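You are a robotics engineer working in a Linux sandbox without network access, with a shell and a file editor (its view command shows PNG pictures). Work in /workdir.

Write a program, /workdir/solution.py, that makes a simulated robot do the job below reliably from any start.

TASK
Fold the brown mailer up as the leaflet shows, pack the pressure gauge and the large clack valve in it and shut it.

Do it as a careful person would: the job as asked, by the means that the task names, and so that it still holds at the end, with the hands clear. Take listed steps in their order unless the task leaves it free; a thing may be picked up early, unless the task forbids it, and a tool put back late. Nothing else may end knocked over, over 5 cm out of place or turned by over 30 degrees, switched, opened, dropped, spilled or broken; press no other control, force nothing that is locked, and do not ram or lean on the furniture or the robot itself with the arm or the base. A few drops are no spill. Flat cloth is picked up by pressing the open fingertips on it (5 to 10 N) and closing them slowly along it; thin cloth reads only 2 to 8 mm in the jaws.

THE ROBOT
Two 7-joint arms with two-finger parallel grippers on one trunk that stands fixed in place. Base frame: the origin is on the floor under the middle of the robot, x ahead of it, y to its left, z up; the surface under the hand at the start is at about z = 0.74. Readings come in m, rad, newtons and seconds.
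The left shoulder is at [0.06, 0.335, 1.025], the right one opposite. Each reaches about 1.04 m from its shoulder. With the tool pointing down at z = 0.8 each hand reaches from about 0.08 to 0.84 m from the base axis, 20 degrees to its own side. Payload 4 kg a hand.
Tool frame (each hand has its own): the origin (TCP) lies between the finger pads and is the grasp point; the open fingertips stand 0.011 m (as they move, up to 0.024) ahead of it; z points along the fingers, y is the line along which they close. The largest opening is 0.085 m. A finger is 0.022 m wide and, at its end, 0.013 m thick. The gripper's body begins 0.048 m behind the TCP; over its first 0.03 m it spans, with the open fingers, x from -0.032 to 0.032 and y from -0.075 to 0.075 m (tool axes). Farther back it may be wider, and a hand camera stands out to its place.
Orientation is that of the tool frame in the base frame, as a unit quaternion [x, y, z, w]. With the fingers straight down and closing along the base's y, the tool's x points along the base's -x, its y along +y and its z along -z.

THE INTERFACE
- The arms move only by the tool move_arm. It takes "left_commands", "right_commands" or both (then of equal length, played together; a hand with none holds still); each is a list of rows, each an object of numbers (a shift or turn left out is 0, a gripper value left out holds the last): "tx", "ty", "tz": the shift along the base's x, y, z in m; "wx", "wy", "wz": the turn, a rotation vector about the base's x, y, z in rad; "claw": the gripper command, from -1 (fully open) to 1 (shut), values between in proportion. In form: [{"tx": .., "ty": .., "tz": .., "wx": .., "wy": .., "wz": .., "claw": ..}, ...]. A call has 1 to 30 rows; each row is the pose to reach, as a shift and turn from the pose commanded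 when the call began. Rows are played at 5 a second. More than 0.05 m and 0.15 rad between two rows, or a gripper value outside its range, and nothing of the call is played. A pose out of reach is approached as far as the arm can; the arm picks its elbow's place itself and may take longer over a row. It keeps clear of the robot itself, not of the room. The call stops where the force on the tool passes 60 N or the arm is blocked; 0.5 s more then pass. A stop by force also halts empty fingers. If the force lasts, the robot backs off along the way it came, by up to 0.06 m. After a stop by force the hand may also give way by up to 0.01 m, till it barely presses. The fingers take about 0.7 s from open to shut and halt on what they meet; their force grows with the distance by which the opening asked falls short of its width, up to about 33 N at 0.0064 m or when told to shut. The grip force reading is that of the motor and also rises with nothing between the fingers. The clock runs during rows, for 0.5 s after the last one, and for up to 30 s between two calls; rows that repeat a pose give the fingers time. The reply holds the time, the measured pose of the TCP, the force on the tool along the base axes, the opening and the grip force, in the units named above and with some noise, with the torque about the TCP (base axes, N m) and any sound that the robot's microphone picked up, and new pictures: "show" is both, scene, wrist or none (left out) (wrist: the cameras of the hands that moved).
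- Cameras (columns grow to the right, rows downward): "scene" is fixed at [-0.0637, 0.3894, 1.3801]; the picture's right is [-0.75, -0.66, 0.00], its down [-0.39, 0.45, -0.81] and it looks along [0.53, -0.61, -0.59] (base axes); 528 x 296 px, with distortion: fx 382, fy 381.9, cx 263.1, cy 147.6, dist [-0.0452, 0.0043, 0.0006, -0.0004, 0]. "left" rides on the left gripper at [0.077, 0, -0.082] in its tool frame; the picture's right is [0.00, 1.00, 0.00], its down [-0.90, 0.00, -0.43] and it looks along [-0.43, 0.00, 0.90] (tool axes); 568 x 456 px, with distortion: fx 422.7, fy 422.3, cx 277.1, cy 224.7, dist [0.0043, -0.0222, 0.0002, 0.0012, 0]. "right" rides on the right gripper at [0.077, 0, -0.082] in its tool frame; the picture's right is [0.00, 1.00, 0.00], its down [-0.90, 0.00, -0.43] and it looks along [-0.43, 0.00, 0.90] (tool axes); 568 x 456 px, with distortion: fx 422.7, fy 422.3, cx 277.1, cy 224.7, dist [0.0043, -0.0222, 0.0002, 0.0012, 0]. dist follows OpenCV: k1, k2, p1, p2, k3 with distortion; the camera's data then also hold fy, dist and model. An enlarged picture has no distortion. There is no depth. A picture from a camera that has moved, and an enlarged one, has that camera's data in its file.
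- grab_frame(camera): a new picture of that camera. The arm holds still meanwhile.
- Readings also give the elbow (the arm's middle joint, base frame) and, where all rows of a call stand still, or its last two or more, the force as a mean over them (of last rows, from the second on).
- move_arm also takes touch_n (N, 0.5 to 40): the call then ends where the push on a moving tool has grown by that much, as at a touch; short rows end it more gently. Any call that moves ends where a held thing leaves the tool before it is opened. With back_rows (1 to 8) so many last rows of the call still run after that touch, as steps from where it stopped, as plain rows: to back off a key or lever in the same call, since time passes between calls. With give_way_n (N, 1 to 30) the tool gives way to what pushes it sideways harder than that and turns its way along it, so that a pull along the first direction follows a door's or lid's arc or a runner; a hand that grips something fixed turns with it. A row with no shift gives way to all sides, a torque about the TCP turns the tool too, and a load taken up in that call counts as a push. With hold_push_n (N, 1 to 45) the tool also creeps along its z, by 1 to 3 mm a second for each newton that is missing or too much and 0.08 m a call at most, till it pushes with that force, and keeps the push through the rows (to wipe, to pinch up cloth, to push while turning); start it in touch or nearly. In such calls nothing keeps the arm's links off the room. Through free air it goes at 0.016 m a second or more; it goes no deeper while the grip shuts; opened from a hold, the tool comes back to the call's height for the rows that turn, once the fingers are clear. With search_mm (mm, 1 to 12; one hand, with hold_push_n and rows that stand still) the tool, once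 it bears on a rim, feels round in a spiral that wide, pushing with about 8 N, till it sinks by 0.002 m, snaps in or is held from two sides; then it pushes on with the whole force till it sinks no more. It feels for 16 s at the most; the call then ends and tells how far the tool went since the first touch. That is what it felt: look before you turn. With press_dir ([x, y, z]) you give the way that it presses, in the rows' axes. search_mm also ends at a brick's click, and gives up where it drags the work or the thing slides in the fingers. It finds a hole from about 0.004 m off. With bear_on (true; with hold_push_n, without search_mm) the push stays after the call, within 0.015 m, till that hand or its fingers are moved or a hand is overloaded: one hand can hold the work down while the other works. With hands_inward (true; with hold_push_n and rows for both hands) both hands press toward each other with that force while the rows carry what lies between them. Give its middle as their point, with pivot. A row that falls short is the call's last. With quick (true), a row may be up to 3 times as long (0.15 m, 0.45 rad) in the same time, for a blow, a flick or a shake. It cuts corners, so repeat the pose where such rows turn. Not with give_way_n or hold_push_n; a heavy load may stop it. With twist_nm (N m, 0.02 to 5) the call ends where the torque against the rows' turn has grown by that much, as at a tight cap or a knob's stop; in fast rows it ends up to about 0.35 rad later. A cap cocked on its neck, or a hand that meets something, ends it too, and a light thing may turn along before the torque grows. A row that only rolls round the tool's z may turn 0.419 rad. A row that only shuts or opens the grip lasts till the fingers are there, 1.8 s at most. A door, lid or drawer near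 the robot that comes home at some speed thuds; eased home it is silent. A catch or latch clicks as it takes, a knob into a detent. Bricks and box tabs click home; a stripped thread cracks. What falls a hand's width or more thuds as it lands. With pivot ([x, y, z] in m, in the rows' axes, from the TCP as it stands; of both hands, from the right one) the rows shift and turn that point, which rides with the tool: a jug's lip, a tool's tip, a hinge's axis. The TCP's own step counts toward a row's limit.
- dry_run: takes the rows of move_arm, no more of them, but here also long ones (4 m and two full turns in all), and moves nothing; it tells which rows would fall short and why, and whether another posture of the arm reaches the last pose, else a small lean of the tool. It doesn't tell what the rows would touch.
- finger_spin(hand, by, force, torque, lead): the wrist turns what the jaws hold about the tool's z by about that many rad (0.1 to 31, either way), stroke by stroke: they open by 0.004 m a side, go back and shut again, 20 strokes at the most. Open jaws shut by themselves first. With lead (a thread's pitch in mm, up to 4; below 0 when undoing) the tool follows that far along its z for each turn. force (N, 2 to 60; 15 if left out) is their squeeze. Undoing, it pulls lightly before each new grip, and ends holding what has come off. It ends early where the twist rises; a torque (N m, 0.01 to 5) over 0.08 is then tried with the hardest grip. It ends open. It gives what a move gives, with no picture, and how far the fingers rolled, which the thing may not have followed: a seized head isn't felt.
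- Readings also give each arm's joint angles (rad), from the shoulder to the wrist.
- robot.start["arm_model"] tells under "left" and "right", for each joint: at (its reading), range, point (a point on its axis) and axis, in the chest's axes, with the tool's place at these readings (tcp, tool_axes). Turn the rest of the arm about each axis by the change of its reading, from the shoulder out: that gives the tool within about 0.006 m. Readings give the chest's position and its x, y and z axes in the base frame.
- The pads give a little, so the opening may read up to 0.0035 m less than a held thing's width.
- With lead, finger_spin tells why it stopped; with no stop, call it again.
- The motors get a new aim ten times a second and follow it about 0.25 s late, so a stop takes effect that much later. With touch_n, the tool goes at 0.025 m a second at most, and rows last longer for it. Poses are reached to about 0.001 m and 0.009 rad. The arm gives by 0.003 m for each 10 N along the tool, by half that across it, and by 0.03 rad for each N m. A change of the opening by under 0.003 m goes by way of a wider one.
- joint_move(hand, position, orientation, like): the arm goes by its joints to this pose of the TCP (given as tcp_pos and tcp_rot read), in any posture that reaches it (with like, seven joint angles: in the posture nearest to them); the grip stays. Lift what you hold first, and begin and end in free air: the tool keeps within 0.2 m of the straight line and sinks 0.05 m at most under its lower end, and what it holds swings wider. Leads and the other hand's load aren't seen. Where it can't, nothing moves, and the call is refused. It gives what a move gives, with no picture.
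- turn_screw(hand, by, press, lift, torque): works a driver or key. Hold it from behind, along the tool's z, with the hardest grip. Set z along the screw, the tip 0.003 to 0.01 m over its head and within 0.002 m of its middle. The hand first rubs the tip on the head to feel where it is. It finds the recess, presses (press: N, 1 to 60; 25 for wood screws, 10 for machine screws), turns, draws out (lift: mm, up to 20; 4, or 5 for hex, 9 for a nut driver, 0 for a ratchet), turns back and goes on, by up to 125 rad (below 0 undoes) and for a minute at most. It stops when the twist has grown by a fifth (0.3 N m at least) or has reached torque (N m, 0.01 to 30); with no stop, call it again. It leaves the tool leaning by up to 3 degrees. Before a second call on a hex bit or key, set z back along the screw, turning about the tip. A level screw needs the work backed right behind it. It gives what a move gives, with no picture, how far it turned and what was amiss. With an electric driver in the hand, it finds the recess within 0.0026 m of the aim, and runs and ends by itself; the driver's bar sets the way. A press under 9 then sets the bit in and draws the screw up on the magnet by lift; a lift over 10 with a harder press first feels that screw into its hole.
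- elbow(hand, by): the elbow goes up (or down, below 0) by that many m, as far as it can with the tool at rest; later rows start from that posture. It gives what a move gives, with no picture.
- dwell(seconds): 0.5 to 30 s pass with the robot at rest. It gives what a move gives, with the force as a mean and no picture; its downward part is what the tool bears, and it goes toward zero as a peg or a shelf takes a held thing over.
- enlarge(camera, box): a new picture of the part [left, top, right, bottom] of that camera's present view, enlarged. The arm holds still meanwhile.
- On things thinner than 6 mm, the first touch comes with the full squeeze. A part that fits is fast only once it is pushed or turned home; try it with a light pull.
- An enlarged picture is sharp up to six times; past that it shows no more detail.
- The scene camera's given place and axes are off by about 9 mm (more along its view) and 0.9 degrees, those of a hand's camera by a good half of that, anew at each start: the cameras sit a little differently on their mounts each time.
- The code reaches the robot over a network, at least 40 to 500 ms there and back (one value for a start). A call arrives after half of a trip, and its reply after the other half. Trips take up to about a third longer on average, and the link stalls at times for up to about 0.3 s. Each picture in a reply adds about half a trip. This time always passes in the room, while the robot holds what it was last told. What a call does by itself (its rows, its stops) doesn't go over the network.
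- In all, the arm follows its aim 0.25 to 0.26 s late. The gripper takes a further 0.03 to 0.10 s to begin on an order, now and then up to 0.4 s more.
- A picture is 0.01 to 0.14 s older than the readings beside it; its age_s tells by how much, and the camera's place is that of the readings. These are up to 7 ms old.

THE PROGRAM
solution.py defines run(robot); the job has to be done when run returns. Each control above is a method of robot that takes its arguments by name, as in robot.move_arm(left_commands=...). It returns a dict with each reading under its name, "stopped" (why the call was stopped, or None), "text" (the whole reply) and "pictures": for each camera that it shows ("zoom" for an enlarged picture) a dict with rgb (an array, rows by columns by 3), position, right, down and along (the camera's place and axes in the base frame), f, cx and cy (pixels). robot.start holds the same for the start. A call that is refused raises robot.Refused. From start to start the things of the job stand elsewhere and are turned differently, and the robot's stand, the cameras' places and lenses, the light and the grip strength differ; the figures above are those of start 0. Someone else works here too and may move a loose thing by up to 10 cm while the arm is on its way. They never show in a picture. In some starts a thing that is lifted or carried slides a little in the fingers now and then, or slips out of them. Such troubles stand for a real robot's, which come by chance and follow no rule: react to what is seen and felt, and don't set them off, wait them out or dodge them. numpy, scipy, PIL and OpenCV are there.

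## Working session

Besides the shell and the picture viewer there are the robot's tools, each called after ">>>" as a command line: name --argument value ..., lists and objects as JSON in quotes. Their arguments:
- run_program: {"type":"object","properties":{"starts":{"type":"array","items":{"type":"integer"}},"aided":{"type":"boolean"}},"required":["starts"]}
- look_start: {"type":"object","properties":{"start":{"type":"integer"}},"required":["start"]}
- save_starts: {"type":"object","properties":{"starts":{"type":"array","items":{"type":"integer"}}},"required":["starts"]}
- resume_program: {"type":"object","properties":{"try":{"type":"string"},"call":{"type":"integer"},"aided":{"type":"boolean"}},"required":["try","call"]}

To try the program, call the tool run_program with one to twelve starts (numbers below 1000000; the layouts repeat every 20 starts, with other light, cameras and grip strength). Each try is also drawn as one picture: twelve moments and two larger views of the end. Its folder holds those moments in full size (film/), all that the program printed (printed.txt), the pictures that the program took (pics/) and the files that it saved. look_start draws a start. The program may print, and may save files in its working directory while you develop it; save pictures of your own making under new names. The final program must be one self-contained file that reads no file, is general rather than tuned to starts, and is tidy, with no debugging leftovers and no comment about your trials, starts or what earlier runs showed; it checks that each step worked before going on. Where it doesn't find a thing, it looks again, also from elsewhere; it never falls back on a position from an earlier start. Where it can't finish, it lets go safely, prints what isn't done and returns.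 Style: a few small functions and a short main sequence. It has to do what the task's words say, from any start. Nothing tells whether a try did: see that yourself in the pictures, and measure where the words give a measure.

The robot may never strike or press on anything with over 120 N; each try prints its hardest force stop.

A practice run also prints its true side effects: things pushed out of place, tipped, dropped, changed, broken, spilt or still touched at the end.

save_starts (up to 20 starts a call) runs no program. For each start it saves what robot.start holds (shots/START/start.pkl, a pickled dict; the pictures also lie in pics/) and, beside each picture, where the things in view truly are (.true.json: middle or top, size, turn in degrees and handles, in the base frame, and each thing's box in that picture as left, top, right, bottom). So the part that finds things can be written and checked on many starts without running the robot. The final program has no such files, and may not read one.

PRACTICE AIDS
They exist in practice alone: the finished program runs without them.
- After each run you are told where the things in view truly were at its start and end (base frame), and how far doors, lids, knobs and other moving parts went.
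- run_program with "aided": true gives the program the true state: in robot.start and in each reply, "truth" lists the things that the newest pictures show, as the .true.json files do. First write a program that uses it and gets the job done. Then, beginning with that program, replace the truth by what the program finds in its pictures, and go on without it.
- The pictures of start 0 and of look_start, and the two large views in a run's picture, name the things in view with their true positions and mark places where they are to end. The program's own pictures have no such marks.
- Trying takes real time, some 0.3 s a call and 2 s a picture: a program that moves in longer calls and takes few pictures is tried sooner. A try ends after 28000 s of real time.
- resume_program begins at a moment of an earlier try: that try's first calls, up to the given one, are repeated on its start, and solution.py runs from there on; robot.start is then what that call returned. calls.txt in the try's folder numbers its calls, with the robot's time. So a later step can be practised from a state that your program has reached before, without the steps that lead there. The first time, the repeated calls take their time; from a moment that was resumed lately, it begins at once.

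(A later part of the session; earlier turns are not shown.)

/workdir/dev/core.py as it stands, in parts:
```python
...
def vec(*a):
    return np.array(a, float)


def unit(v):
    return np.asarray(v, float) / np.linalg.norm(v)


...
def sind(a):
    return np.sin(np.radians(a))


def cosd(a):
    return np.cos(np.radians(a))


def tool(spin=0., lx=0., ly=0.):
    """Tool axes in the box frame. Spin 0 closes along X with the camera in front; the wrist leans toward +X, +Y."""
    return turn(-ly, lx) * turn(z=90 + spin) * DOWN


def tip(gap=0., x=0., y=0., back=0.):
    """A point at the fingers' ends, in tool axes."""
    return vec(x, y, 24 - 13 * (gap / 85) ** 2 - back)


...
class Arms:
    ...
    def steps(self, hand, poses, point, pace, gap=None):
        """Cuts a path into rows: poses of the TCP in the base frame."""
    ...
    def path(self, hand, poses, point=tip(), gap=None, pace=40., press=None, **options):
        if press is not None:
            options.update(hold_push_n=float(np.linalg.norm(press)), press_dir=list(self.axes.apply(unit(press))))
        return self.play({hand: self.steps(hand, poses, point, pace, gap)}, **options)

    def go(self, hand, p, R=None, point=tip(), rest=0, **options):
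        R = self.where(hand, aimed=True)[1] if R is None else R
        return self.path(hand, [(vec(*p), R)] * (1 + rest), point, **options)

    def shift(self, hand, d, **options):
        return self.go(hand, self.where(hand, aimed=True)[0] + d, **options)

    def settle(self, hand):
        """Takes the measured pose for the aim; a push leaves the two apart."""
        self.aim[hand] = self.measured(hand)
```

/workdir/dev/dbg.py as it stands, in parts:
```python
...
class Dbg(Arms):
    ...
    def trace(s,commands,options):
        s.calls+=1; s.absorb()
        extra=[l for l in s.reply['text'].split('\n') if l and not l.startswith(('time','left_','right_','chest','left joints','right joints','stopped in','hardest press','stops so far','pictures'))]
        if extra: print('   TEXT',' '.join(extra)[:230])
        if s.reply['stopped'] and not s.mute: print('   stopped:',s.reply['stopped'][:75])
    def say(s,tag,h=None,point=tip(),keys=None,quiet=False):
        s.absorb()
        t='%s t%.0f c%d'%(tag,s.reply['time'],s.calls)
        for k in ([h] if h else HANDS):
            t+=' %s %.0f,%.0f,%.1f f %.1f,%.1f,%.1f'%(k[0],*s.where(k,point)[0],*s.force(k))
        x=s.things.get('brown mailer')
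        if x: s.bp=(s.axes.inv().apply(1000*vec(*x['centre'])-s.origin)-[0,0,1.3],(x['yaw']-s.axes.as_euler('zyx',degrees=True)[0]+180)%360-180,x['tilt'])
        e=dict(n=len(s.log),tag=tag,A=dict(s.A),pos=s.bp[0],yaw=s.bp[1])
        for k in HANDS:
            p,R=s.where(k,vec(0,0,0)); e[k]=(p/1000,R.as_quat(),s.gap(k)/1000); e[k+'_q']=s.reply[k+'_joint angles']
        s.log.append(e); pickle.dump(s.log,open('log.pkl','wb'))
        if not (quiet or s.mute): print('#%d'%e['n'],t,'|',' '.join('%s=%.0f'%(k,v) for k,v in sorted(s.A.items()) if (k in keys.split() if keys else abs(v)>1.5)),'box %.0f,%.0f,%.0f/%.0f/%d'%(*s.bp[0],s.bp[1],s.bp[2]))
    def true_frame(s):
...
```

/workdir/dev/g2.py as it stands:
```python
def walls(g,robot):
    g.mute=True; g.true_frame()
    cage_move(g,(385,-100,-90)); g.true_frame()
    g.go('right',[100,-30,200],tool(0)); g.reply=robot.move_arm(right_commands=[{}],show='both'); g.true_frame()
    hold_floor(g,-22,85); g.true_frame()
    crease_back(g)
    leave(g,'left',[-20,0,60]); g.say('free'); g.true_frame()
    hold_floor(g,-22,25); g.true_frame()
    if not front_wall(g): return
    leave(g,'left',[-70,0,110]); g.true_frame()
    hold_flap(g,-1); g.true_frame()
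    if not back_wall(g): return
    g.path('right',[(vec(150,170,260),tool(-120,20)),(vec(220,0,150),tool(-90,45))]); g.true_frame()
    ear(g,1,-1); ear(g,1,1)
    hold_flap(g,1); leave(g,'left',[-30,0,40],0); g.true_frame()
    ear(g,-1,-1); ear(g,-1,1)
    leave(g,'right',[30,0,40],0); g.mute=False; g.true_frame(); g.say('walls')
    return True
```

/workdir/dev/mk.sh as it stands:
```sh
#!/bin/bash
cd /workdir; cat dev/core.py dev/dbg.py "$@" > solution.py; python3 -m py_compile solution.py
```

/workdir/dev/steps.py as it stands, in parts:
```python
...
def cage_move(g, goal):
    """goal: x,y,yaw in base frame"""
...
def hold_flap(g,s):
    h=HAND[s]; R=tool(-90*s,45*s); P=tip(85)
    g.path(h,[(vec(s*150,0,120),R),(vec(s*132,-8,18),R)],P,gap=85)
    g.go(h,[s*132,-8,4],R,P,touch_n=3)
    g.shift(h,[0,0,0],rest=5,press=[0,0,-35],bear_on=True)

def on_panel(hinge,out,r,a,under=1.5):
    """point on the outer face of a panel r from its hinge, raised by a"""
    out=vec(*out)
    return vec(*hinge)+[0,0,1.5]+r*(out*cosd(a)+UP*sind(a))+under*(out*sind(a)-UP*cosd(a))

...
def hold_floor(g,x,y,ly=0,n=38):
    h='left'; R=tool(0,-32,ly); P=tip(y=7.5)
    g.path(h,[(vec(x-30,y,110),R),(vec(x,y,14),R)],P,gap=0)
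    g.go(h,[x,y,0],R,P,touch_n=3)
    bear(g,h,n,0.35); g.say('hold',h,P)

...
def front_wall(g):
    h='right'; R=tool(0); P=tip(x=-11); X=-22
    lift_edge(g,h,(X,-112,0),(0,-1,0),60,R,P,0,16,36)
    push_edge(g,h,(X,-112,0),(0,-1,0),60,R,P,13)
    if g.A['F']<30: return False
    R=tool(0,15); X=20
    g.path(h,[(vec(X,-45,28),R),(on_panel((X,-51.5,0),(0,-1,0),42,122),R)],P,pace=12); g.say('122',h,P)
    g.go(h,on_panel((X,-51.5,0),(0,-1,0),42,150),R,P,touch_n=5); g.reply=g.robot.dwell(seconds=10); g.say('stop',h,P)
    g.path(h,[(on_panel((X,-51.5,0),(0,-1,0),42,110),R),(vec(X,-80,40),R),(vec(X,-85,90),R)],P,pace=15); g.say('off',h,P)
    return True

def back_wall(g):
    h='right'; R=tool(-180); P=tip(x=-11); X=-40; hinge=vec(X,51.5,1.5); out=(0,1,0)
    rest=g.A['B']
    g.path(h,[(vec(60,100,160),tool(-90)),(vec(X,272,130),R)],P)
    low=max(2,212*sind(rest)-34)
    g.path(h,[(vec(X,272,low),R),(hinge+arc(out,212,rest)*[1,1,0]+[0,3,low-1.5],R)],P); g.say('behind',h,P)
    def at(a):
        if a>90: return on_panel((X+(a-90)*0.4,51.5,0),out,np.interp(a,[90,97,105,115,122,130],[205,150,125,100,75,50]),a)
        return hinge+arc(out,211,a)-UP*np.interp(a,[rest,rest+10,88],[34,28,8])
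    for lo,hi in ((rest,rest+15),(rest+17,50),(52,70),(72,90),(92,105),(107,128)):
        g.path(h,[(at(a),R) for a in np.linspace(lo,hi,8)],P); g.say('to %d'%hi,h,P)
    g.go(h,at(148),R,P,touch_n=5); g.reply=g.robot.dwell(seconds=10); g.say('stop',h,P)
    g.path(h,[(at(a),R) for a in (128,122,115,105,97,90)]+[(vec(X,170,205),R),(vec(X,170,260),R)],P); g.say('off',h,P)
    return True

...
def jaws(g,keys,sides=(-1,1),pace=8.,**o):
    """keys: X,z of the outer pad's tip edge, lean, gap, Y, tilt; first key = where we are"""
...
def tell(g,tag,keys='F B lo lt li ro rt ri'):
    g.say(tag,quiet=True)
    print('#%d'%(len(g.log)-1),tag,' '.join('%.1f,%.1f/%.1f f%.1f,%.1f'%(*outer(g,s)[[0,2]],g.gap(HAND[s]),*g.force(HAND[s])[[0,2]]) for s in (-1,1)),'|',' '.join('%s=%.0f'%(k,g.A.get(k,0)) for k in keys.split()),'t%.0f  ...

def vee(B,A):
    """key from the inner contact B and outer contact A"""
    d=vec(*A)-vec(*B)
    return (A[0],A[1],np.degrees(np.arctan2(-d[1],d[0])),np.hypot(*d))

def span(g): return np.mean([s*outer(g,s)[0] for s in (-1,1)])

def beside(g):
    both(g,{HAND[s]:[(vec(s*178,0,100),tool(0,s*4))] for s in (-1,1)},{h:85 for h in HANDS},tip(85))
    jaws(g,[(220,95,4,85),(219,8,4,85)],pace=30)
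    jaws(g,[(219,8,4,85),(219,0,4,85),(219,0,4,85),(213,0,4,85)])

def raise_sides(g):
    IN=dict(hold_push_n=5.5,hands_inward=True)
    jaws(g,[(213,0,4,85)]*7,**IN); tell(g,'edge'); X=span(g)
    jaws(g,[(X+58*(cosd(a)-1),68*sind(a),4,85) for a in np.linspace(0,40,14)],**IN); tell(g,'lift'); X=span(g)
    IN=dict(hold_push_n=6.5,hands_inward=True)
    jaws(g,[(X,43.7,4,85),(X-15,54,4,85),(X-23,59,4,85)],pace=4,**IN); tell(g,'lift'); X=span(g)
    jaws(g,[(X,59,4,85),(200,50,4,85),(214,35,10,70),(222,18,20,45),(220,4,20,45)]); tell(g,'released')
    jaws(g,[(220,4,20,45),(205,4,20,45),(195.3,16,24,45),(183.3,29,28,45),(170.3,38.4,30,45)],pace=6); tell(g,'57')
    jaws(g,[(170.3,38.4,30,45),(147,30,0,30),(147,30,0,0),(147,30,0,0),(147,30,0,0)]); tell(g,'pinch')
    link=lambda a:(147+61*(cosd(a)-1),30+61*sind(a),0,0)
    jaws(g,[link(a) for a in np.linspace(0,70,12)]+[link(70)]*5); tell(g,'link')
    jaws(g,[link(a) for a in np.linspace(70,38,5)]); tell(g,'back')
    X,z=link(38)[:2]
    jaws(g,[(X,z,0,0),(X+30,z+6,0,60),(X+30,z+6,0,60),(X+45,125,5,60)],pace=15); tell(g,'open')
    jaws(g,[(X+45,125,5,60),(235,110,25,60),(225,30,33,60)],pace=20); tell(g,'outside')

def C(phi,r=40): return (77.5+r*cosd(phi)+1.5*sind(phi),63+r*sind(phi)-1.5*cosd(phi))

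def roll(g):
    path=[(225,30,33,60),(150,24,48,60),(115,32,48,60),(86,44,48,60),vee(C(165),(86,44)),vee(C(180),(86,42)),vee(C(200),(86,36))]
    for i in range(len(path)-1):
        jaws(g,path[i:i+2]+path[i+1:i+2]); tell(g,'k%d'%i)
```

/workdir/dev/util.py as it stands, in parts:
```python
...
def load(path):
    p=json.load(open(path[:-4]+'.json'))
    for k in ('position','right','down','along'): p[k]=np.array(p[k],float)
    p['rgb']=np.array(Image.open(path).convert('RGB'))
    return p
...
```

```bash
cd /workdir
cat > dev/g4.py <<'E'
def run(robot):
    g=Dbg(robot); g.mute=True; g.true_frame()
    cage_move(g,(385,-100,-90)); g.true_frame()
    g.go('right',[100,-30,200],tool(0)); g.reply=robot.move_arm(right_commands=[{}],show='both'); g.true_frame()
    hold_floor(g,-22,25); g.true_frame()
    if not front_wall(g): return
    g.mute=False; g.say('rest','right',keys='F lfe rfe')
    h='right'; P=tip(x=-11); R=tool(0,15); X=20
    at=lambda a,r=52:(on_panel((X,-51.5,0),(0,-1,0),r,a),R)
    for n in (12,20,30,40):
        g.path(h,[(vec(X,-80,70),R),at(90,50),at(105,50),at(120),at(130)],P,pace=15)
        g.shift(h,[0,0,0],rest=14,press=n*unit([0,0.3,-1]),bear_on=True); g.say('push %d'%n,h,P,keys='F lfe rfe')
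        g.reply=g.robot.dwell(seconds=8); g.say('held',h,P,keys='F lfe rfe')
        g.shift(h,[0,-10,30],pace=10); g.settle(h)
        g.path(h,[(vec(X,-60,70),R),(vec(X,-85,80),R)],P,pace=15); g.say('off',h,P,keys='F lfe rfe')
    g.reply=g.robot.dwell(seconds=10); g.say('later',h,P,keys='F lfe rfe')
    for back in (80,74,68,60):
        g.path(h,[(vec(X,-30,80),R),(vec(X,-30,50),R),(on_panel((X,-51.5,0),(0,-1,0),50,back,-1.5),R)],tip(x=11),pace=15); g.say('bent back',h,P,keys='F')
        g.path(h,[(vec(X,-30,50),R),(vec(X,-30,80),R)],tip(x=11),pace=15); g.say('off',h,P,keys='F')
E
dev/mk.sh dev/steps.py dev/g4.py
```

```text
(no output)
```

>>> run_program --starts '[10]' --aided true

```text
start 10: the program ran to its end; ended at 148 s after 50 calls; force stops 0; side effects: mailer is still touched; picture: runs/047_start10/film.png
truly, at the start (base frame, m): brown mailer middle [0.492, -0.15, 0.741], turned -96.0 degrees; pressure gauge middle [0.338, 0.173, 0.748], turned 37.0 degrees; brown mailer inside top [0.496, -0.151, 0.743], turned -96.0 degrees; large clack valve middle [0.559, 0.204, 0.749], turned -147.0 degrees; brown mailer back wall middle [0.574, -0.158, 0.741], turned to -0.0 degrees (shut 90.0, open 0.0); whistle bowl middle [0.577, 0.395, 0.799], turned -90.0 degrees; brown mailer right outer wall middle [0.481, -0.264, 0.741], turned to -0.0 degrees (shut 90.0, open 0.0); brown mailer right back ear middle [0.562, -0.26, 0.741], turned to 0.0 degrees (shut 90.0, open 0.0); whistle disc middle [0.509, 0.393, 0.758], turned -90.0 degrees; brown mailer front wall middle [0.411, -0.142, 0.741], turned to 0.0 degrees (shut 90.0, open 0.0); brown mailer right wall top middle [0.478, -0.298, 0.741], turned to -0.0 degrees (shut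 90.0, open 0.0); brown mailer right front ear middle [0.402, -0.244, 0.741], turned to -0.0 degrees (shut 90.0, open 0.0); brown mailer right inner wall middle [0.474, -0.33, 0.741], turned to -0.0 degrees (shut 90.0, open 0.0); brown mailer left inner wall middle [0.51, 0.03, 0.741], turned to -0.0 degrees (shut 90.0, open 0.0); brown mailer lid middle [0.654, -0.166, 0.741], turned to -0.0 degrees (shut 90.0, open 0.0); brown mailer right lid wing middle [0.645, -0.26, 0.741], turned to 0.0 degrees (shut 90.0, open 0.0)
truly, at the end (base frame, m): brown mailer middle [0.406, -0.114, 0.741], turned -88.0 degrees; brown mailer inside top [0.41, -0.113, 0.743], turned -88.0 degrees; large clack valve middle [0.559, 0.204, 0.749], turned -147.0 degrees; brown mailer back wall middle [0.488, -0.111, 0.742], turned to 0.4 degrees (shut 90.0, open 0.0); brown mailer front wall middle [0.35, -0.115, 0.771], turned to 80.8 degrees (shut 90.0, open 0.0); brown mailer left outer wall middle [0.403, 0.0, 0.742], turned to 0.4 degrees (shut 90.0, open 0.0); brown mailer left back ear middle [0.484, -0.009, 0.742], turned to 0.1 degrees (shut 90.0, open 0.0); brown mailer left front ear middle [0.332, -0.019, 0.768], turned to -43.8 degrees (shut 90.0, open 0.0); brown mailer right front ear middle [0.337, -0.212, 0.768], turned to -42.6 degrees (shut 90.0, open 0.0); brown mailer left wall top middle [0.402, 0.034, 0.742], turned to -0.0 degrees (shut 90.0, open 0.0); brown mailer right outer wall middle [0.409, -0.228, 0.742], turned to 0.5 degrees (shut 90.0, open 0.0); brown mailer lid middle [0.568, -0.109, 0.742], turned to -0.0 degrees (shut 90.0, open 0.0); brown mailer right back ear middle [0.489, -0.214, 0.742], turned to 0.1 degrees (shut 90.0, open 0.0); brown mailer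 left lid wing middle [0.566, -0.015, 0.742], turned to 0.0 degrees (shut 90.0, open 0.0); brown mailer left inner wall middle [0.401, 0.067, 0.742], turned to 0.0 degrees (shut 90.0, open 0.0); brown mailer right wall top middle [0.41, -0.261, 0.742], turned to 0.0 degrees (shut 90.0, open 0.0)
truly, parts that move: brown mailer back wall turns from 90 (shut) to 0 (open) degrees: -0 at the start, -0 to 2.3 on the way, 0.4 at the end; brown mailer right outer wall turns from 90 (shut) to 0 (open) degrees: -0 at the start, -0 to 0.5 on the way, 0.5 at the end; brown mailer right back ear turns from 90 (shut) to 0 (open) degrees: 0 at the start, 0 to 0.1 on the way, 0.1 at the end; brown mailer front wall turns from 90 (shut) to 0 (open) degrees: 0 at the start, -0.1 to 162.2 on the way, 80.8 at the end; brown mailer right wall top turns from 90 (shut) to 0 (open) degrees: -0 at the start, -0 to -0 on the way, 0 at the end; brown mailer right front ear turns from 90 (shut) to 0 (open) degrees: -0 at the start, -78.9 to -0 on the way, -42.6 at the end; brown mailer right inner wall turns from 90 (shut) to 0 (open) degrees: -0 at the start, -0 to -0 on the way, 0 at the end; brown mailer left inner wall turns from 90 (shut) to 0 (open) degrees: -0 at the start, -0 to 0.1 on the way, 0 at the end
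#10 rest t48 c19 r 18,-95,90.2 f -0.4,0.8,0.5 | F=79 lfe=-1 rfe=-1 box -0,0,-0/0/0
#11 push 12 t54 c21 r 19,-13,32.7 f 1.9,-2.3,9.7 | F=142 lfe=-16 rfe=-16 box -0,0,-0/0/0
#12 held t63 c21 r 19,-12,28.8 f 0.1,-2.3,11.1 | F=147 lfe=-28 rfe=-28 box -0,0,-0/0/0
#13 off t67 c23 r 21,-85,80.0 f 0.3,0.7,-0.9 | F=87 lfe=-12 rfe=-12 box -0,0,-0/0/0
#14 push 20 t73 c25 r 20,-10,22.4 f 3.0,0.4,11.9 | F=155 lfe=-56 rfe=-56 box -0,0,-0/0/0
#15 held t81 c25 r 20,-8,17.4 f 0.8,-2.5,19.9 | F=161 lfe=-78 rfe=-78 box -0,0,-0/0/0
#16 off t85 c27 r 20,-85,80.4 f -0.1,0.1,0.3 | F=96 lfe=-44 rfe=-44 box -0,0,-0/0/0
#17 push 30 t90 c29 r 20,-9,16.3 f 2.3,-7.2,30.6 | F=162 lfe=-79 rfe=-79 box -0,0,-0/0/0
#18 held t99 c29 r 20,-9,16.3 f 3.8,-7.5,30.0 | F=162 lfe=-79 rfe=-79 box -0,0,-0/0/0
#19 off t102 c31 r 20,-85,80.2 f -0.2,-0.2,0.4 | F=97 lfe=-45 rfe=-45 box -0,0,-0/0/0
#20 push 40 t108 c33 r 19,-8,15.9 f 3.7,-8.7,35.3 | F=162 lfe=-79 rfe=-79 box -0,0,-0/0/0
#21 held t117 c33 r 19,-8,15.9 f 5.0,-9.5,40.3 | F=162 lfe=-79 rfe=-79 box -0,1,-0/0/0
#22 off t120 c35 r 21,-84,79.6 f 0.1,0.2,1.0 | F=97 lfe=-45 rfe=-45 box -0,1,-0/0/0
#23 later t131 c35 r 21,-84,79.5 f 0.3,-0.4,0.1 | F=97 lfe=-45 rfe=-45 box -0,1,-0/0/0
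#24 bent back t134 c36 r 21,-35,51.4 f 0.2,1.5,0.6 | F=81 box -0,1,-0/0/0
#25 off t135 c37 r 20,-7,81.0 f 0.0,0.6,-0.1 | F=81 box -0,1,-0/0/0
#26 bent back t137 c38 r 20,-36,51.4 f -2.4,8.1,-0.4 | F=79 box -0,1,1/0/0
#27 off t139 c39 r 20,-8,80.6 f 0.7,0.1,-0.5 | F=81 box -0,0,-0/0/0
#28 bent back t141 c40 r 20,-39,51.1 f 1.0,10.4,2.5 | F=76 box -0,0,2/0/1
#29 off t143 c41 r 20,-7,80.1 f 0.2,1.0,0.0 | F=81 box -0,0,-0/0/0
#30 bent back t146 c42 r 20,-43,50.3 f 0.6,12.4,6.7 | F=71 box 1,-1,2/0/2
#31 off t148 c43 r 20,-7,80.6 f -0.4,0.7,0.0 | F=81 box 1,-1,-0/0/0
```

```bash
cd /workdir
python3 - <<'E'
s=open('dev/steps.py').read()
s=s.replace("""    g.path(h,[(vec(X,-45,28),R),(on_panel((X,-51.5,0),(0,-1,0),42,122),R)],P,pace=12); g.say('122',h,P)
    g.go(h,on_panel((X,-51.5,0),(0,-1,0),42,150),R,P,touch_n=5); g.reply=g.robot.dwell(seconds=10); g.say('stop',h,P)
    g.path(h,[(on_panel((X,-51.5,0),(0,-1,0),42,110),R),(vec(X,-80,40),R),(vec(X,-85,90),R)],P,pace=15); g.say('off',h,P)
""","""    at=lambda a,r=50:(on_panel((X,-51.5,0),(0,-1,0),r,a),R)
    g.path(h,[(vec(X,-45,32),R),at(122,46),at(133)],P,pace=12); g.path(h,[at(142),at(150)],P,pace=4)
    g.reply=g.robot.dwell(seconds=9); g.say('stop',h,P,loud=True)
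    g.path(h,[at(130),at(110),(vec(X,-80,50),R),(vec(X,-85,90),R)],P,pace=15); g.say('off',h,P,loud=True)
""")
s=s.replace("""    g.go(h,at(148),R,P,touch_n=5); g.reply=g.robot.dwell(seconds=10); g.say('stop',h,P)
    g.path(h,[(at(a),R) for a in (128,122,115,105,97,90)]+[(vec(X,170,205),R),(vec(X,170,260),R)],P); g.say('off',h,P)""",
"""    g.path(h,[(at(a),R) for a in (135,142,150)],P,pace=4); g.reply=g.robot.dwell(seconds=9); g.say('stop',h,P,loud=True)
    g.path(h,[(at(a),R) for a in (140,128,122,115,105,97,90)]+[(vec(X,170,205),R),(vec(X,170,260),R)],P); g.say('off',h,P,loud=True)""")
s=s.replace("(vec(s*150,0,120),R),(vec(s*132,-8,18),R)],P,gap=85)","(vec(s*165,0,120),R),(vec(s*146,0,18),R)],P,gap=80)").replace("g.go(h,[s*132,-8,4],R,P,touch_n=3)","g.go(h,[s*146,0,4],R,P,touch_n=3)")
a=s.index("    IN=dict(hold_push_n=5.5"); b=s.index("    jaws(g,[(220,4,20,45),(205")
s=s[:a]+"""    IN=dict(hold_push_n=6.,hands_inward=True)
    jaws(g,[(213,0,4,85)]*6+[(211,15,4,85),(206,30,4,85),(199,43,4,85),(187,53,4,85),(181,57,4,85)],pace=4,**IN); tell(g,'lift'); X=span(g)
    jaws(g,[(X,57,4,85),(200,50,4,85),(214,35,10,70),(222,18,20,45),(220,5,20,45)]); tell(g,'released')
"""+s[b:]
s=s.replace("    jaws(g,[link(a) for a in np.linspace(0,70,12)]+[link(70)]*5); tell(g,'link')\n    jaws(g,[link(a) for a in np.linspace(70,38,5)]); tell(g,'back')",
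"    jaws(g,[link(0)]*3+[link(a) for a in np.linspace(0,62,12)]+[link(62)]*4,hold_push_n=7.,hands_inward=True); tell(g,'link')\n    jaws(g,[link(a) for a in np.linspace(62,34,5)]); tell(g,'back')").replace("link(38)[:2]","link(34)[:2]")
open('dev/steps.py','w').write(s)
d=open('dev/dbg.py').read()
d=d.replace("quiet=False):","quiet=False,loud=False):").replace("if not (quiet or s.mute):","if loud or not (quiet or s.mute):")
open('dev/dbg.py','w').write(d)
E
cat > dev/g3.py <<'E'
def run(robot):
    g=Dbg(robot)
    if not walls(g,robot): return
    beside(g); raise_sides(g); roll(g)
    if min(g.A['li'],g.A['ri'])<10: return
    path=[vee(C(200),(86,36)),vee(C(220),(86,34)),(86,27,4,30),(86,24,0,22),(86,24,0,17),(86,24,0,13),(86,24,0,8),(86,24,0,0)]
    for i in range(len(path)-1):
        jaws(g,path[i:i+2]+path[i+1:i+2],sides=(-1,)); tell(g,'in%d'%i,'F B lo lt li lfe lbe')
    for z in (20,16):
        jaws(g,[(86,z+4,0,0),(86,z,0,0),(86,z,0,0)],sides=(-1,),pace=2); tell(g,'z%d'%z,'F B lo lt li lfe lbe')
    jaws(g,[(86,20,0,0),(92,22,0,22),(92,22,0,22),(92,22,0,22)],sides=(-1,)); tell(g,'open','F B lo lt li lfe lbe')
E
dev/mk.sh dev/steps.py dev/g2.py dev/g3.py
```

```text
(no output)
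```

>>> run_program --starts '[10]' --aided true

```text
start 10: the program crashed; ended at 210 s after 82 calls; force stops 1, the hardest at 60 N; side effects: none; picture: runs/048_start10/film.png
truly, at the start (base frame, m): brown mailer middle [0.492, -0.15, 0.741], turned -96.0 degrees; pressure gauge middle [0.338, 0.173, 0.748], turned 37.0 degrees; brown mailer inside top [0.496, -0.151, 0.743], turned -96.0 degrees; large clack valve middle [0.559, 0.204, 0.749], turned -147.0 degrees; brown mailer back wall middle [0.574, -0.158, 0.741], turned to -0.0 degrees (shut 90.0, open 0.0); whistle bowl middle [0.577, 0.395, 0.799], turned -90.0 degrees; brown mailer right outer wall middle [0.481, -0.264, 0.741], turned to -0.0 degrees (shut 90.0, open 0.0); brown mailer right back ear middle [0.562, -0.26, 0.741], turned to 0.0 degrees (shut 90.0, open 0.0); whistle disc middle [0.509, 0.393, 0.758], turned -90.0 degrees; brown mailer front wall middle [0.411, -0.142, 0.741], turned to 0.0 degrees (shut 90.0, open 0.0); brown mailer right wall top middle [0.478, -0.298, 0.741], turned to -0.0 degrees (shut 90.0, open 0.0); brown mailer right front ear middle [0.402, -0.244, 0.741], turned to -0.0 degrees (shut 90.0, open 0.0); brown mailer right inner wall middle [0.474, -0.33, 0.741], turned to -0.0 degrees (shut 90.0, open 0.0); brown mailer left inner wall middle [0.51, 0.03, 0.741], turned to -0.0 degrees (shut 90.0, open 0.0); brown mailer lid middle [0.654, -0.166, 0.741], turned to -0.0 degrees (shut 90.0, open 0.0); brown mailer right lid wing middle [0.645, -0.26, 0.741], turned to 0.0 degrees (shut 90.0, open 0.0)
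truly, at the end (base frame, m): brown mailer middle [0.439, -0.142, 0.79], turned -55.0 degrees; pressure gauge middle [0.338, 0.173, 0.748], turned 37.0 degrees; brown mailer inside top [0.442, -0.14, 0.787], turned -55.0 degrees; large clack valve middle [0.559, 0.204, 0.749], turned -147.0 degrees; brown mailer left inner wall middle [0.37, 0.009, 0.801], turned to 1.2 degrees (shut 90.0, open 0.0); brown mailer right inner wall middle [0.558, -0.26, 0.803], turned to 0.8 degrees (shut 90.0, open 0.0); brown mailer left wall top middle [0.359, -0.02, 0.791], turned to 56.6 degrees (shut 90.0, open 0.0); brown mailer right wall top middle [0.527, -0.259, 0.793], turned to 54.0 degrees (shut 90.0, open 0.0); brown mailer left front ear middle [0.369, -0.065, 0.867], turned to 0.1 degrees (shut 90.0, open 0.0); brown mailer left outer wall middle [0.374, -0.048, 0.79], turned to 1.4 degrees (shut 90.0, open 0.0); brown mailer right front ear middle [0.487, -0.233, 0.868], turned to 1.3 degrees (shut 90.0, open 0.0); brown mailer right outer wall middle [0.505, -0.235, 0.791], turned to 1.2 degrees (shut 90.0, open 0.0); brown mailer left back ear middle [0.419, -0.031, 0.742], turned to 1.4 degrees (shut 90.0, open 0.0); brown mailer right back ear middle [0.537, -0.199, 0.742], turned to -2.0 degrees (shut 90.0, open 0.0); brown mailer left lid wing middle [0.491, 0.009, 0.742], turned to 0.4 degrees (shut 90.0, open 0.0); brown mailer right lid wing middle [0.6, -0.145, 0.743], turned to 0.1 degrees (shut 90.0, open 0.0)
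truly, parts that move: brown mailer back wall turns from 90 (shut) to 0 (open) degrees: -0 at the start, -0 to 143.6 on the way, 100.2 at the end; brown mailer right outer wall turns from 90 (shut) to 0 (open) degrees: -0 at the start, -1.5 to 3.9 on the way, 1.2 at the end; brown mailer right back ear turns from 90 (shut) to 0 (open) degrees: 0 at the start, -16.3 to 0.1 on the way, -2 at the end; brown mailer front wall turns from 90 (shut) to 0 (open) degrees: 0 at the start, -0.1 to 90.6 on the way, 30.8 at the end; brown mailer right wall top turns from 90 (shut) to 0 (open) degrees: -0 at the start, -0.4 to 99.6 on the way, 54 at the end; brown mailer right front ear turns from 90 (shut) to 0 (open) degrees: -0 at the start, -0.9 to 4.1 on the way, 1.3 at the end; brown mailer right inner wall turns from 90 (shut) to 0 (open) degrees: -0 at the start, -11.5 to 12.4 on the way, 0.8 at the end; brown mailer left inner wall turns from 90 (shut) to 0 (open) degrees: -0 at the start, -10.8 to 13.8 on the way, 1.2 at the end
EXT left hand out of reach, approached as far as the arm can: row 9 (row 9: joint 4 at its end (1 is at the shoulder); short by 0.025 m and 0.0 rad)
   frame 467.0 -124.3 -53.0 n6
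#33 walls t175 c67 l -187,76,70.5 f 0.1,-0.4,0.0 r 144,-58,83.3 f -0.5,-1.3,-0.2 | B=100 F=31 rbe=-4 box -0,0,1/-0/0
#34 lift -182.8,58.0/85.5 f0.7,0.2 182.1,57.0/85.3 f-0.8,-0.2 | F=31 B=100 lo=0 lt=12 li=-0 ro=-0 rt=12 ri=-1 t188 box -2,-0,1/-0
#35 released -220.1,4.7/44.9 f-0.3,-0.6 220.2,5.0/44.6 f0.5,0.0 | F=31 B=100 lo=0 lt=12 li=-0 ro=-0 rt=12 ri=-1 t191 box -2,-0,1/-0
#36 57 -171.4,38.4/44.9 f-1.0,0.1 171.0,38.5/45.2 f1.7,1.1 | F=31 B=100 lo=3 lt=42 li=14 ro=4 rt=38 ri=12 t194 box -3,-0,2/-0
#37 pinch -146.6,30.0/2.7 f1.1,1.1 147.2,29.9/3.1 f-1.0,0.3 | F=31 B=100 lo=2 lt=78 li=10 ro=4 rt=78 ri=9 t197 box 0,1,1/-0
#38 link -145.4,81.1/3.4 f-9.5,-1.1 143.5,84.6/3.1 f9.3,0.0 | F=31 B=100 lo=3 lt=94 li=-4 ro=3 rt=91 ri=-4 t202 box -1,1,53/-0
#39 back -143.5,62.8/4.8 f-15.9,-0.5 142.9,64.7/3.7 f16.1,0.6 | F=31 B=100 lo=3 lt=102 li=-11 ro=3 rt=100 ri=-12 t203 box -1,1,34/-0
#40 open -175.2,126.4/60.7 f0.3,0.3 176.6,124.4/59.7 f-0.2,0.2 | F=31 B=100 lo=1 lt=57 li=1 ro=1 rt=54 ri=1 t207 box -3,-33,49/-2
   TEXT right hand out of reach, approached as far as the arm can: row 7 (row 7: joint 6, 7 at its end (1 is at the shoulder); short by 0.015 m and 0.035 rad)
#41 outside -223.9,80.1/60.7 f-0.0,-0.1 226.7,93.5/59.7 f0.0,0.1 | F=31 B=100 lo=1 lt=57 li=1 ro=1 rt=54 ri=1 t210 box -3,-33,49/-2
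Traceback (most recent call last):
  File "solution.py", line 365, in run
    beside(g); raise_sides(g); roll(g)
                               ~~~~^^^
  File "solution.py", line 343, in roll
    jaws(g,path[i:i+2]+path[i+1:i+2]); tell(g,'k%d'%i)
    ~~~~^^^^^^^^^^^^^^^^^^^^^^^^^^^^^
  File "solution.py", line 303, in jaws
    return g.play(rows,**o)
           ~~~~~~^^^^^^^^^^
  File "solution.py", line 103, in play
    self.reply = self.robot.move_arm(**commands, **options)
                 ~~~~~~~~~~~~~~~~~~~^^^^^^^^^^^^^^^^^^^^^^^
Refused: row 1 steps farther than a row can; nothing moved
```

```bash
cd /workdir && head -14 $(ls -d runs/* | tail -1)/printed.txt
```

```text
#14 stop t69 c30 r 19,-10,28.6 f 1.9,-2.1,0.9 | B=17 F=88 box 5,46,-0/17/0
#15 off t72 c31 r 18,-86,90.7 f 0.9,-0.3,-0.5 | B=17 F=48 box 5,46,-0/17/0
   TEXT right hand out of reach, approached as far as the arm can: row 22 (row 22: joint 4 at its end (1 is at the shoulder); short by 0.018 m and 0.14 rad)
#23 stop t116 c45 r -19,12,31.0 f -4.3,3.6,6.2 | B=144 F=48 lbe=-16 rbe=-16 box 1,-1,-0/-1/0
#24 off t119 c46 r -40,169,260.2 f 0.2,-0.2,-0.6 | B=84 F=48 lbe=-4 rbe=-4 box 1,-1,1/-1/0
   TEXT left hand out of reach, approached as far as the arm can: row 2 (row 2: joint 4 at its end (1 is at the shoulder); short by 0.026 m and 0.07 rad)
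   TEXT left hand out of reach, approached as far as the arm can: row 9 (row 9: joint 4 at its end (1 is at the shoulder); short by 0.025 m and 0.0 rad)
   frame 467.0 -124.3 -53.0 n6
#33 walls t175 c67 l -187,76,70.5 f 0.1,-0.4,0.0 r 144,-58,83.3 f -0.5,-1.3,-0.2 | B=100 F=31 rbe=-4 box -0,0,1/-0/0
#34 lift -182.8,58.0/85.5 f0.7,0.2 182.1,57.0/85.3 f-0.8,-0.2 | F=31 B=100 lo=0 lt=12 li=-0 ro=-0 rt=12 ri=-1 t188 box -2,-0,1/-0
#35 released -220.1,4.7/44.9 f-0.3,-0.6 220.2,5.0/44.6 f0.5,0.0 | F=31 B=100 lo=0 lt=12 li=-0 ro=-0 rt=12 ri=-1 t191 box -2,-0,1/-0
#36 57 -171.4,38.4/44.9 f-1.0,0.1 171.0,38.5/45.2 f1.7,1.1 | F=31 B=100 lo=3 lt=42 li=14 ro=4 rt=38 ri=12 t194 box -3,-0,2/-0
#37 pinch -146.6,30.0/2.7 f1.1,1.1 147.2,29.9/3.1 f-1.0,0.3 | F=31 B=100 lo=2 lt=78 li=10 ro=4 rt=78 ri=9 t197 box 0,1,1/-0
#38 link -145.4,81.1/3.4 f-9.5,-1.1 143.5,84.6/3.1 f9.3,0.0 | F=31 B=100 lo=3 lt=94 li=-4 ro=3 rt=91 ri=-4 t202 box -1,1,53/-0
```

```bash
cd /workdir && python3 - <<'E'
import pickle,sys
sys.path.insert(0,'dev')
from core import *
np.set_printoptions(precision=1,suppress=True)
for r in ('046','048'):
  L=pickle.load(open('runs/%s_start10/log.pkl'%r,'rb'))
  for e in L[:16]:
    w=lambda h:(1000*np.array(e[h][0])+Rot.from_quat(e[h][1]).apply(tip()))
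    print(e['n'],e['tag'],w('left'),w('right'),'F=%.0f B=%.0f'%(e['A']['F'],e['A']['B']),e['pos'],round(e['yaw'],1))
E
sed -n 14,32p runs/048_start10/calls.txt | tr '\n' ';'
```

```text
0 hold [-14.9  84.    4.7] [ 99.8 -31.6 200. ] F=-0 B=0 [-0.  -0.4  0.7] -0.1
1 edge [-14.9  84.    4.7] [ -22.4 -123.4    0. ] F=-0 B=-0 [-0.  -0.4  0.7] -0.1
2 lifted [-14.9  84.2   4.6] [ -22.4 -115.4   49.8] F=9 B=14 [ 0.   1.6 12.7] -0.1
3 lifted [-14.9  84.3   4.6] [-22.2 -91.1  97.1] F=12 B=32 [ 0.1  7.6 27.7] -0.1
4 lifted [-14.9  84.5   4.7] [-22.2 -53.4 134.1] F=12 B=50 [ 0.4 19.6 39.7] -0.1
5 released [-14.7  84.6   4.5] [ -22.  -121.8   50.6] F=0 B=14 [ 0.   1.6 12.7] -0.1
6 free [-32.8  89.   81.2] [ -22.1 -121.3   50.6] F=0 B=14 [ 0.   1.6 12.7] -0.1
7 hold [-16.4  25.    4.7] [ -22.3 -122.9   50.8] F=0 B=15 [-0.3 -1.6 -0.3] -0.1
8 edge [-16.3  27.    4.7] [ -21.8 -123.3   -0.4] F=-0 B=15 [-0.2  0.4 -0.3] -0.0
9 lifted [-16.2  27.2   4.7] [ -21.6 -120.6   16.7] F=16 B=15 [-0.2  0.4 -0.3] -0.0
10 lifted [-16.2  27.4   4.7] [ -21.6 -111.5   35.6] F=36 B=15 [-0.2  0.4 -0.3] -0.0
11 released [-16.2  27.4   4.7] [ -22.  -122.8   14.5] F=13 B=15 [-0.2  0.4 -0.3] -0.0
12 edge [-16.2  27.4   4.7] [ -21.4 -121.5    1.8] F=13 B=15 [-0.2  0.4 -0.3] -0.0
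13 45 [-16.2  27.4   4.7] [ -21.6 -111.1   29.7] F=38 B=15 [-0.2  0.4 -0.3] -0.0
14 122 [-15.9  27.4   4.7] [ 19.7 -41.7  39. ] F=120 B=15 [ 0.8  0.4 -0.3] -0.0
15 stop [-15.9  27.4   4.7] [ 19.7 -33.1  33.4] F=134 B=15 [ 0.8  0.4 -0.3] -0.0
0 hold [-15.   84.9   4.5] [100.1 -31.1 200.2] F=-0 B=0 [ 0.1 -0.5  0.7] 0.4
1 edge [-15.   84.8   4.6] [ -22.  -123.3    0.5] F=-0 B=-0 [-0.  -0.5  0.7] 0.4
2 lifted [-15.   84.9   4.6] [ -21.8 -115.2   50.1] F=9 B=14 [-0.   1.5 12.7] 0.4
3 lifted [-15.   84.9   4.6] [-22.1 -90.6  97.2] F=12 B=32 [ 0.1  7.5 27.7] 0.4
4 lifted [-15.1  85.1   4.6] [-21.9 -53.3 134.1] F=12 B=50 [ 0.2 18.5 39.7] 0.4
5 released [-15.1  85.1   4.5] [ -21.7 -121.4   50.9] F=0 B=14 [-0.   0.5 12.7] 0.4
6 free [-33.   87.8  81.6] [ -21.5 -121.7   50.2] F=0 B=14 [-0.   0.5 12.7] 0.4
7 hold [-16.2  25.3   4.4] [ -21.7 -122.5   50.3] F=0 B=14 [ 0.2 -2.1 -0.3] 0.2
8 edge [-16.4  26.9   4.5] [ -22.5 -123.2   -0.7] F=-0 B=14 [ 0.2 -0.4 -0.3] 0.4
9 lifted [-16.2  27.1   4.5] [ -22.4 -120.8   16. ] F=16 B=14 [ 0.2  0.6 -0.3] 0.4
10 lifted [-16.2  27.3   4.5] [ -22.7 -111.4   35.4] F=37 B=14 [ 0.2  0.6 -0.3] 0.4
11 released [-16.2  27.3   4.5] [ -21.6 -123.6   14.1] F=13 B=14 [ 0.2  0.6 -0.3] 0.4
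12 edge [-16.2  27.3   4.5] [ -22.  -121.4    2. ] F=13 B=14 [ 0.2  0.6 -0.3] 0.4
13 45 [-16.2  27.3   4.5] [ -21.4 -111.    29.9] F=38 B=14 [ 0.2  0.6 -0.3] 0.4
14 stop [-15.  28.   7.] [ 18.8 -20.8  28.6] F=88 B=17 [ 4.6 45.5 -0.3] 17.4
15 off [-14.9  28.    7. ] [ 18.2 -96.8  90.6] F=48 B=17 [ 4.6 45.5 -0.3] 17.4
14 30.0 s move_arm;15 32.0 s move_arm;16 33.5 s move_arm;17 34.6 s move_arm;18 36.2 s move_arm;19 37.8 s move_arm;20 39.6 s move_arm;21 40.9 s move_arm;22 42.2 s move_arm;23 43.6 s move_arm;24 45.5 s move_arm;25 47.4 s move_arm;26 48.8 s move_arm;27 50.1 s move_arm;28 52.0 s move_arm;29 54.0 s move_arm;30 55.9 s move_arm;31 59.2 s move_arm;32 68.8 s dwell;
```

```bash
cd /workdir
python3 - <<'E'
s=open('dev/steps.py').read()
s=s.replace("h='right'; R=tool(0); P=tip(x=-11); X=-22\n","h='right'; R=tool(0); P=tip(x=-11); X=24\n").replace("R=tool(0,15); X=20","R=tool(0,15); X=55").replace("(vec(X,-45,32),R)","(vec(35,-75,31),tool(0,6)),(vec(X,-45,32),R)")
a=s.index("    IN=dict(hold_push_n=6."); b=s.index("    jaws(g,[(X,57,4,85),(200")
s=s[:a]+"""    IN=dict(hold_push_n=5.5,hands_inward=True)
    jaws(g,[(213,0,4,85)]*7,**IN); X=span(g)
    jaws(g,[(X+58*(cosd(a)-1),68*sind(a),4,85) for a in np.linspace(0,40,14)],**IN); tell(g,'lift'); X=span(g)
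    jaws(g,[(X,43.7,4,85),(X-15,53,4,85),(X-22,57,4,85)],pace=4); tell(g,'lift'); X=span(g)
"""+s[b:]
s=s.replace("link=lambda a:(147+61*(cosd(a)-1),30+61*sind(a),0,0)","link=lambda a:(147+59*(cosd(a)-cosd(7)),30+59*(sind(a)-sind(7)),0,0)")
s=s.replace("jaws(g,[link(0)]*3+[link(a) for a in np.linspace(0,62,12)]+[link(62)]*4,hold_push_n=7.,hands_inward=True); tell(g,'link')","jaws(g,[link(a) for a in np.linspace(7,30,6)]); tell(g,'link')\n    jaws(g,[link(a) for a in np.linspace(30,66,7)]+[link(66)]*5); tell(g,'link')").replace("np.linspace(62,34,5)","np.linspace(66,34,5)")
open('dev/steps.py','w').write(s)
s=open('dev/g2.py').read()
s=s.replace("hold_floor(g,-22,25)","hold_floor(g,24,25)").replace("    if not back_wall","    if g.A['F']<75: return\n    if not back_wall")
open('dev/g2.py','w').write(s)
d=open('dev/dbg.py').read()
d=d.replace("if s.reply['stopped'] and not s.mute: print","if s.reply['stopped'] and 'changed by as much' not in s.reply['stopped']: print")
open('dev/dbg.py','w').write(d)
E
dev/mk.sh dev/steps.py dev/g2.py dev/g3.py
```

```text
(no output)
```

>>> run_program --starts '[10]' --aided true

```text
start 10: the program ran to its end; ended at 223 s after 89 calls; force stops 0; side effects: none; picture: runs/049_start10/film.png
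truly, at the start (base frame, m): brown mailer middle [0.492, -0.15, 0.741], turned -96.0 degrees; pressure gauge middle [0.338, 0.173, 0.748], turned 37.0 degrees; brown mailer inside top [0.496, -0.151, 0.743], turned -96.0 degrees; large clack valve middle [0.559, 0.204, 0.749], turned -147.0 degrees; brown mailer back wall middle [0.574, -0.158, 0.741], turned to -0.0 degrees (shut 90.0, open 0.0); whistle bowl middle [0.577, 0.395, 0.799], turned -90.0 degrees; brown mailer right outer wall middle [0.481, -0.264, 0.741], turned to -0.0 degrees (shut 90.0, open 0.0); brown mailer right back ear middle [0.562, -0.26, 0.741], turned to 0.0 degrees (shut 90.0, open 0.0); whistle disc middle [0.509, 0.393, 0.758], turned -90.0 degrees; brown mailer front wall middle [0.411, -0.142, 0.741], turned to 0.0 degrees (shut 90.0, open 0.0); brown mailer right wall top middle [0.478, -0.298, 0.741], turned to -0.0 degrees (shut 90.0, open 0.0); brown mailer right front ear middle [0.402, -0.244, 0.741], turned to -0.0 degrees (shut 90.0, open 0.0); brown mailer right inner wall middle [0.474, -0.33, 0.741], turned to -0.0 degrees (shut 90.0, open 0.0); brown mailer left inner wall middle [0.51, 0.03, 0.741], turned to -0.0 degrees (shut 90.0, open 0.0); brown mailer lid middle [0.654, -0.166, 0.741], turned to -0.0 degrees (shut 90.0, open 0.0); brown mailer right lid wing middle [0.645, -0.26, 0.741], turned to 0.0 degrees (shut 90.0, open 0.0)
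truly, at the end (base frame, m): brown mailer middle [0.403, -0.131, 0.742], turned -74.0 degrees; pressure gauge middle [0.338, 0.173, 0.748], turned 37.0 degrees; brown mailer inside top [0.406, -0.13, 0.743], turned -74.0 degrees; large clack valve middle [0.559, 0.204, 0.749], turned -147.0 degrees; brown mailer right front ear middle [0.386, -0.241, 0.771], turned to 21.2 degrees (shut 90.0, open 0.0); brown mailer left back ear middle [0.427, -0.018, 0.77], turned to 1.4 degrees (shut 90.0, open 0.0); brown mailer right back ear middle [0.485, -0.214, 0.77], turned to -0.7 degrees (shut 90.0, open 0.0); brown mailer left outer wall middle [0.371, -0.022, 0.742], turned to -0.1 degrees (shut 90.0, open 0.0); brown mailer right outer wall middle [0.434, -0.241, 0.742], turned to 0.0 degrees (shut 90.0, open 0.0); brown mailer left lid wing middle [0.44, -0.022, 0.852], turned to 0.4 degrees (shut 90.0, open 0.0); brown mailer right lid wing middle [0.493, -0.203, 0.852], turned to 0.3 degrees (shut 90.0, open 0.0); brown mailer back wall middle [0.456, -0.116, 0.772], turned to 82.1 degrees (shut 90.0, open 0.0); brown mailer front wall middle [0.35, -0.147, 0.771], turned to 83.7 degrees (shut 90.0, open 0.0); brown mailer left wall top middle [0.361, 0.011, 0.742], turned to 1.2 degrees (shut 90.0, open 0.0); brown mailer right wall top middle [0.444, -0.273, 0.742], turned to 1.0 degrees (shut 90.0, open 0.0); brown mailer lid middle [0.466, -0.113, 0.851], turned to 0.4 degrees (shut 90.0, open 0.0)
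truly, parts that move: brown mailer back wall turns from 90 (shut) to 0 (open) degrees: -0 at the start, -0 to 142.4 on the way, 82.1 at the end; brown mailer right outer wall turns from 90 (shut) to 0 (open) degrees: -0 at the start, -9.3 to 2.7 on the way, 0 at the end; brown mailer right back ear turns from 90 (shut) to 0 (open) degrees: 0 at the start, -12.9 to 0.3 on the way, -0.7 at the end; brown mailer front wall turns from 90 (shut) to 0 (open) degrees: 0 at the start, -0.1 to 146 on the way, 83.7 at the end; brown mailer right wall top turns from 90 (shut) to 0 (open) degrees: -0 at the start, -0.4 to 4.3 on the way, 1 at the end; brown mailer right front ear turns from 90 (shut) to 0 (open) degrees: -0 at the start, -26.6 to 42.3 on the way, 21.2 at the end; brown mailer right inner wall turns from 90 (shut) to 0 (open) degrees: -0 at the start, -1.3 to 2.4 on the way, -1.1 at the end; brown mailer left inner wall turns from 90 (shut) to 0 (open) degrees: -0 at the start, -1.3 to 1.8 on the way, -1.3 at the end
=2 rbe=-13 rfe=-12 box 0,-1,-0/-0/0
#24 off t117 c46 r -41,171,262.1 f -0.5,-0.2,-0.5 | B=83 F=86 lfe=-12 li=2 rbe=-13 rfe=-12 box 0,-1,1/-0/0
   stopped: stopped in row 4 (left hand): the held thing left the tool; the commanded p
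   TEXT left hand out of reach, approached as far as the arm can: row 3 (row 3: joint 4 at its end (1 is at the shoulder); short by 0.009 m and 0.017 rad)
   frame 402.4 -130.0 -74.1 n6
#33 walls t175 c66 l -189,81,70.8 f -0.2,0.9,0.5 r 149,-31,68.0 f -0.6,0.2,0.9 | B=97 F=84 lfe=-9 rfe=21 box -0,-0,1/0/0
#34 lift -198.2,43.4/85.3 f-0.5,0.8 197.7,43.2/85.3 f0.0,0.5 | F=84 B=97 lo=0 lt=1 li=-1 ro=0 rt=0 ri=-1 t188 box 1,-1,-0/0
#35 lift -175.9,57.3/85.3 f0.9,1.2 176.6,56.4/85.3 f-0.4,0.1 | F=84 B=97 lo=0 lt=1 li=-1 ro=0 rt=0 ri=-1 t189 box 1,-1,-0/0
#36 released -219.9,4.7/44.9 f-1.1,-0.8 220.4,4.7/44.7 f-0.6,0.3 | F=84 B=97 lo=0 lt=1 li=-1 ro=0 rt=0 ri=-1 t192 box 1,-1,-0/0
#37 57 -170.9,38.6/44.9 f-0.3,0.7 170.5,38.3/44.7 f-0.8,0.1 | F=84 B=97 lo=-0 lt=1 li=-1 ro=0 rt=1 ri=-1 t195 box 1,0,1/0
#38 pinch -145.2,30.0/0.0 f0.3,0.8 146.5,30.1/0.0 f0.1,-0.4 | F=84 B=97 lo=-0 lt=1 li=-1 ro=0 rt=1 ri=-1 t199 box 1,0,1/0
#39 link -138.3,52.9/0.0 f0.8,0.1 138.7,52.2/0.0 f-0.3,1.1 | F=84 B=97 lo=-0 lt=1 li=-1 ro=0 rt=1 ri=-1 t200 box 1,0,1/0
#40 link -111.0,76.5/0.0 f0.0,-0.1 112.2,76.4/0.0 f-0.4,-0.2 | F=84 B=97 lo=-0 lt=1 li=-1 ro=0 rt=1 ri=-1 t203 box 1,0,1/0
#41 back -136.5,55.6/0.0 f-0.3,0.4 137.3,55.6/0.0 f0.2,-1.1 | F=84 B=97 lo=-0 lt=1 li=-1 ro=0 rt=1 ri=-1 t205 box 1,0,1/0
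#42 open -183.4,125.0/60.0 f0.2,0.6 183.8,125.4/60.5 f-0.0,0.1 | F=84 B=97 lo=-0 lt=1 li=-1 ro=0 rt=1 ri=-1 t209 box 1,0,1/0
#43 outside -225.2,30.1/60.0 f0.1,-0.3 226.1,29.4/60.5 f0.0,-0.8 | F=84 B=97 lo=-0 lt=1 li=-1 ro=0 rt=1 ri=-1 t212 box 1,0,1/0
#44 k0 -150.6,24.3/60.0 f-0.5,0.0 150.6,24.3/60.5 f-0.2,1.3 | F=84 B=97 lo=-0 lt=1 li=-1 ro=0 rt=1 ri=-1 t215 box 1,0,1/0
#45 k1 -115.1,32.2/60.0 f-0.4,-0.2 115.8,31.7/60.5 f1.1,0.2 | F=84 B=97 lo=-0 lt=1 li=-1 ro=0 rt=1 ri=-1 t217 box 1,0,1/0
#46 k2 -86.1,44.4/60.0 f0.2,0.3 87.9,43.5/60.5 f-0.7,-0.8 | F=84 B=82 lo=-0 lt=1 li=-1 ro=0 rt=1 ri=-1 t219 box 1,0,1/0
#47 k3 -86.6,44.8/55.9 f-0.1,0.3 87.4,44.1/56.4 f-0.3,0.7 | F=84 B=82 lo=-0 lt=1 li=-1 ro=0 rt=1 ri=-1 t220 box 1,0,1/0
#48 k4 -86.7,42.8/55.9 f1.2,0.7 87.0,41.7/56.4 f0.1,0.0 | F=84 B=82 lo=-0 lt=1 li=-1 ro=0 rt=1 ri=-1 t221 box 1,0,1/0
#49 k5 -86.7,36.0/48.5 f-0.2,-0.8 87.3,35.3/49.6 f-0.6,-0.1 | F=84 B=82 lo=-0 lt=1 li=-1 ro=0 rt=1 ri=-1 t223 box 1,0,1/0
```

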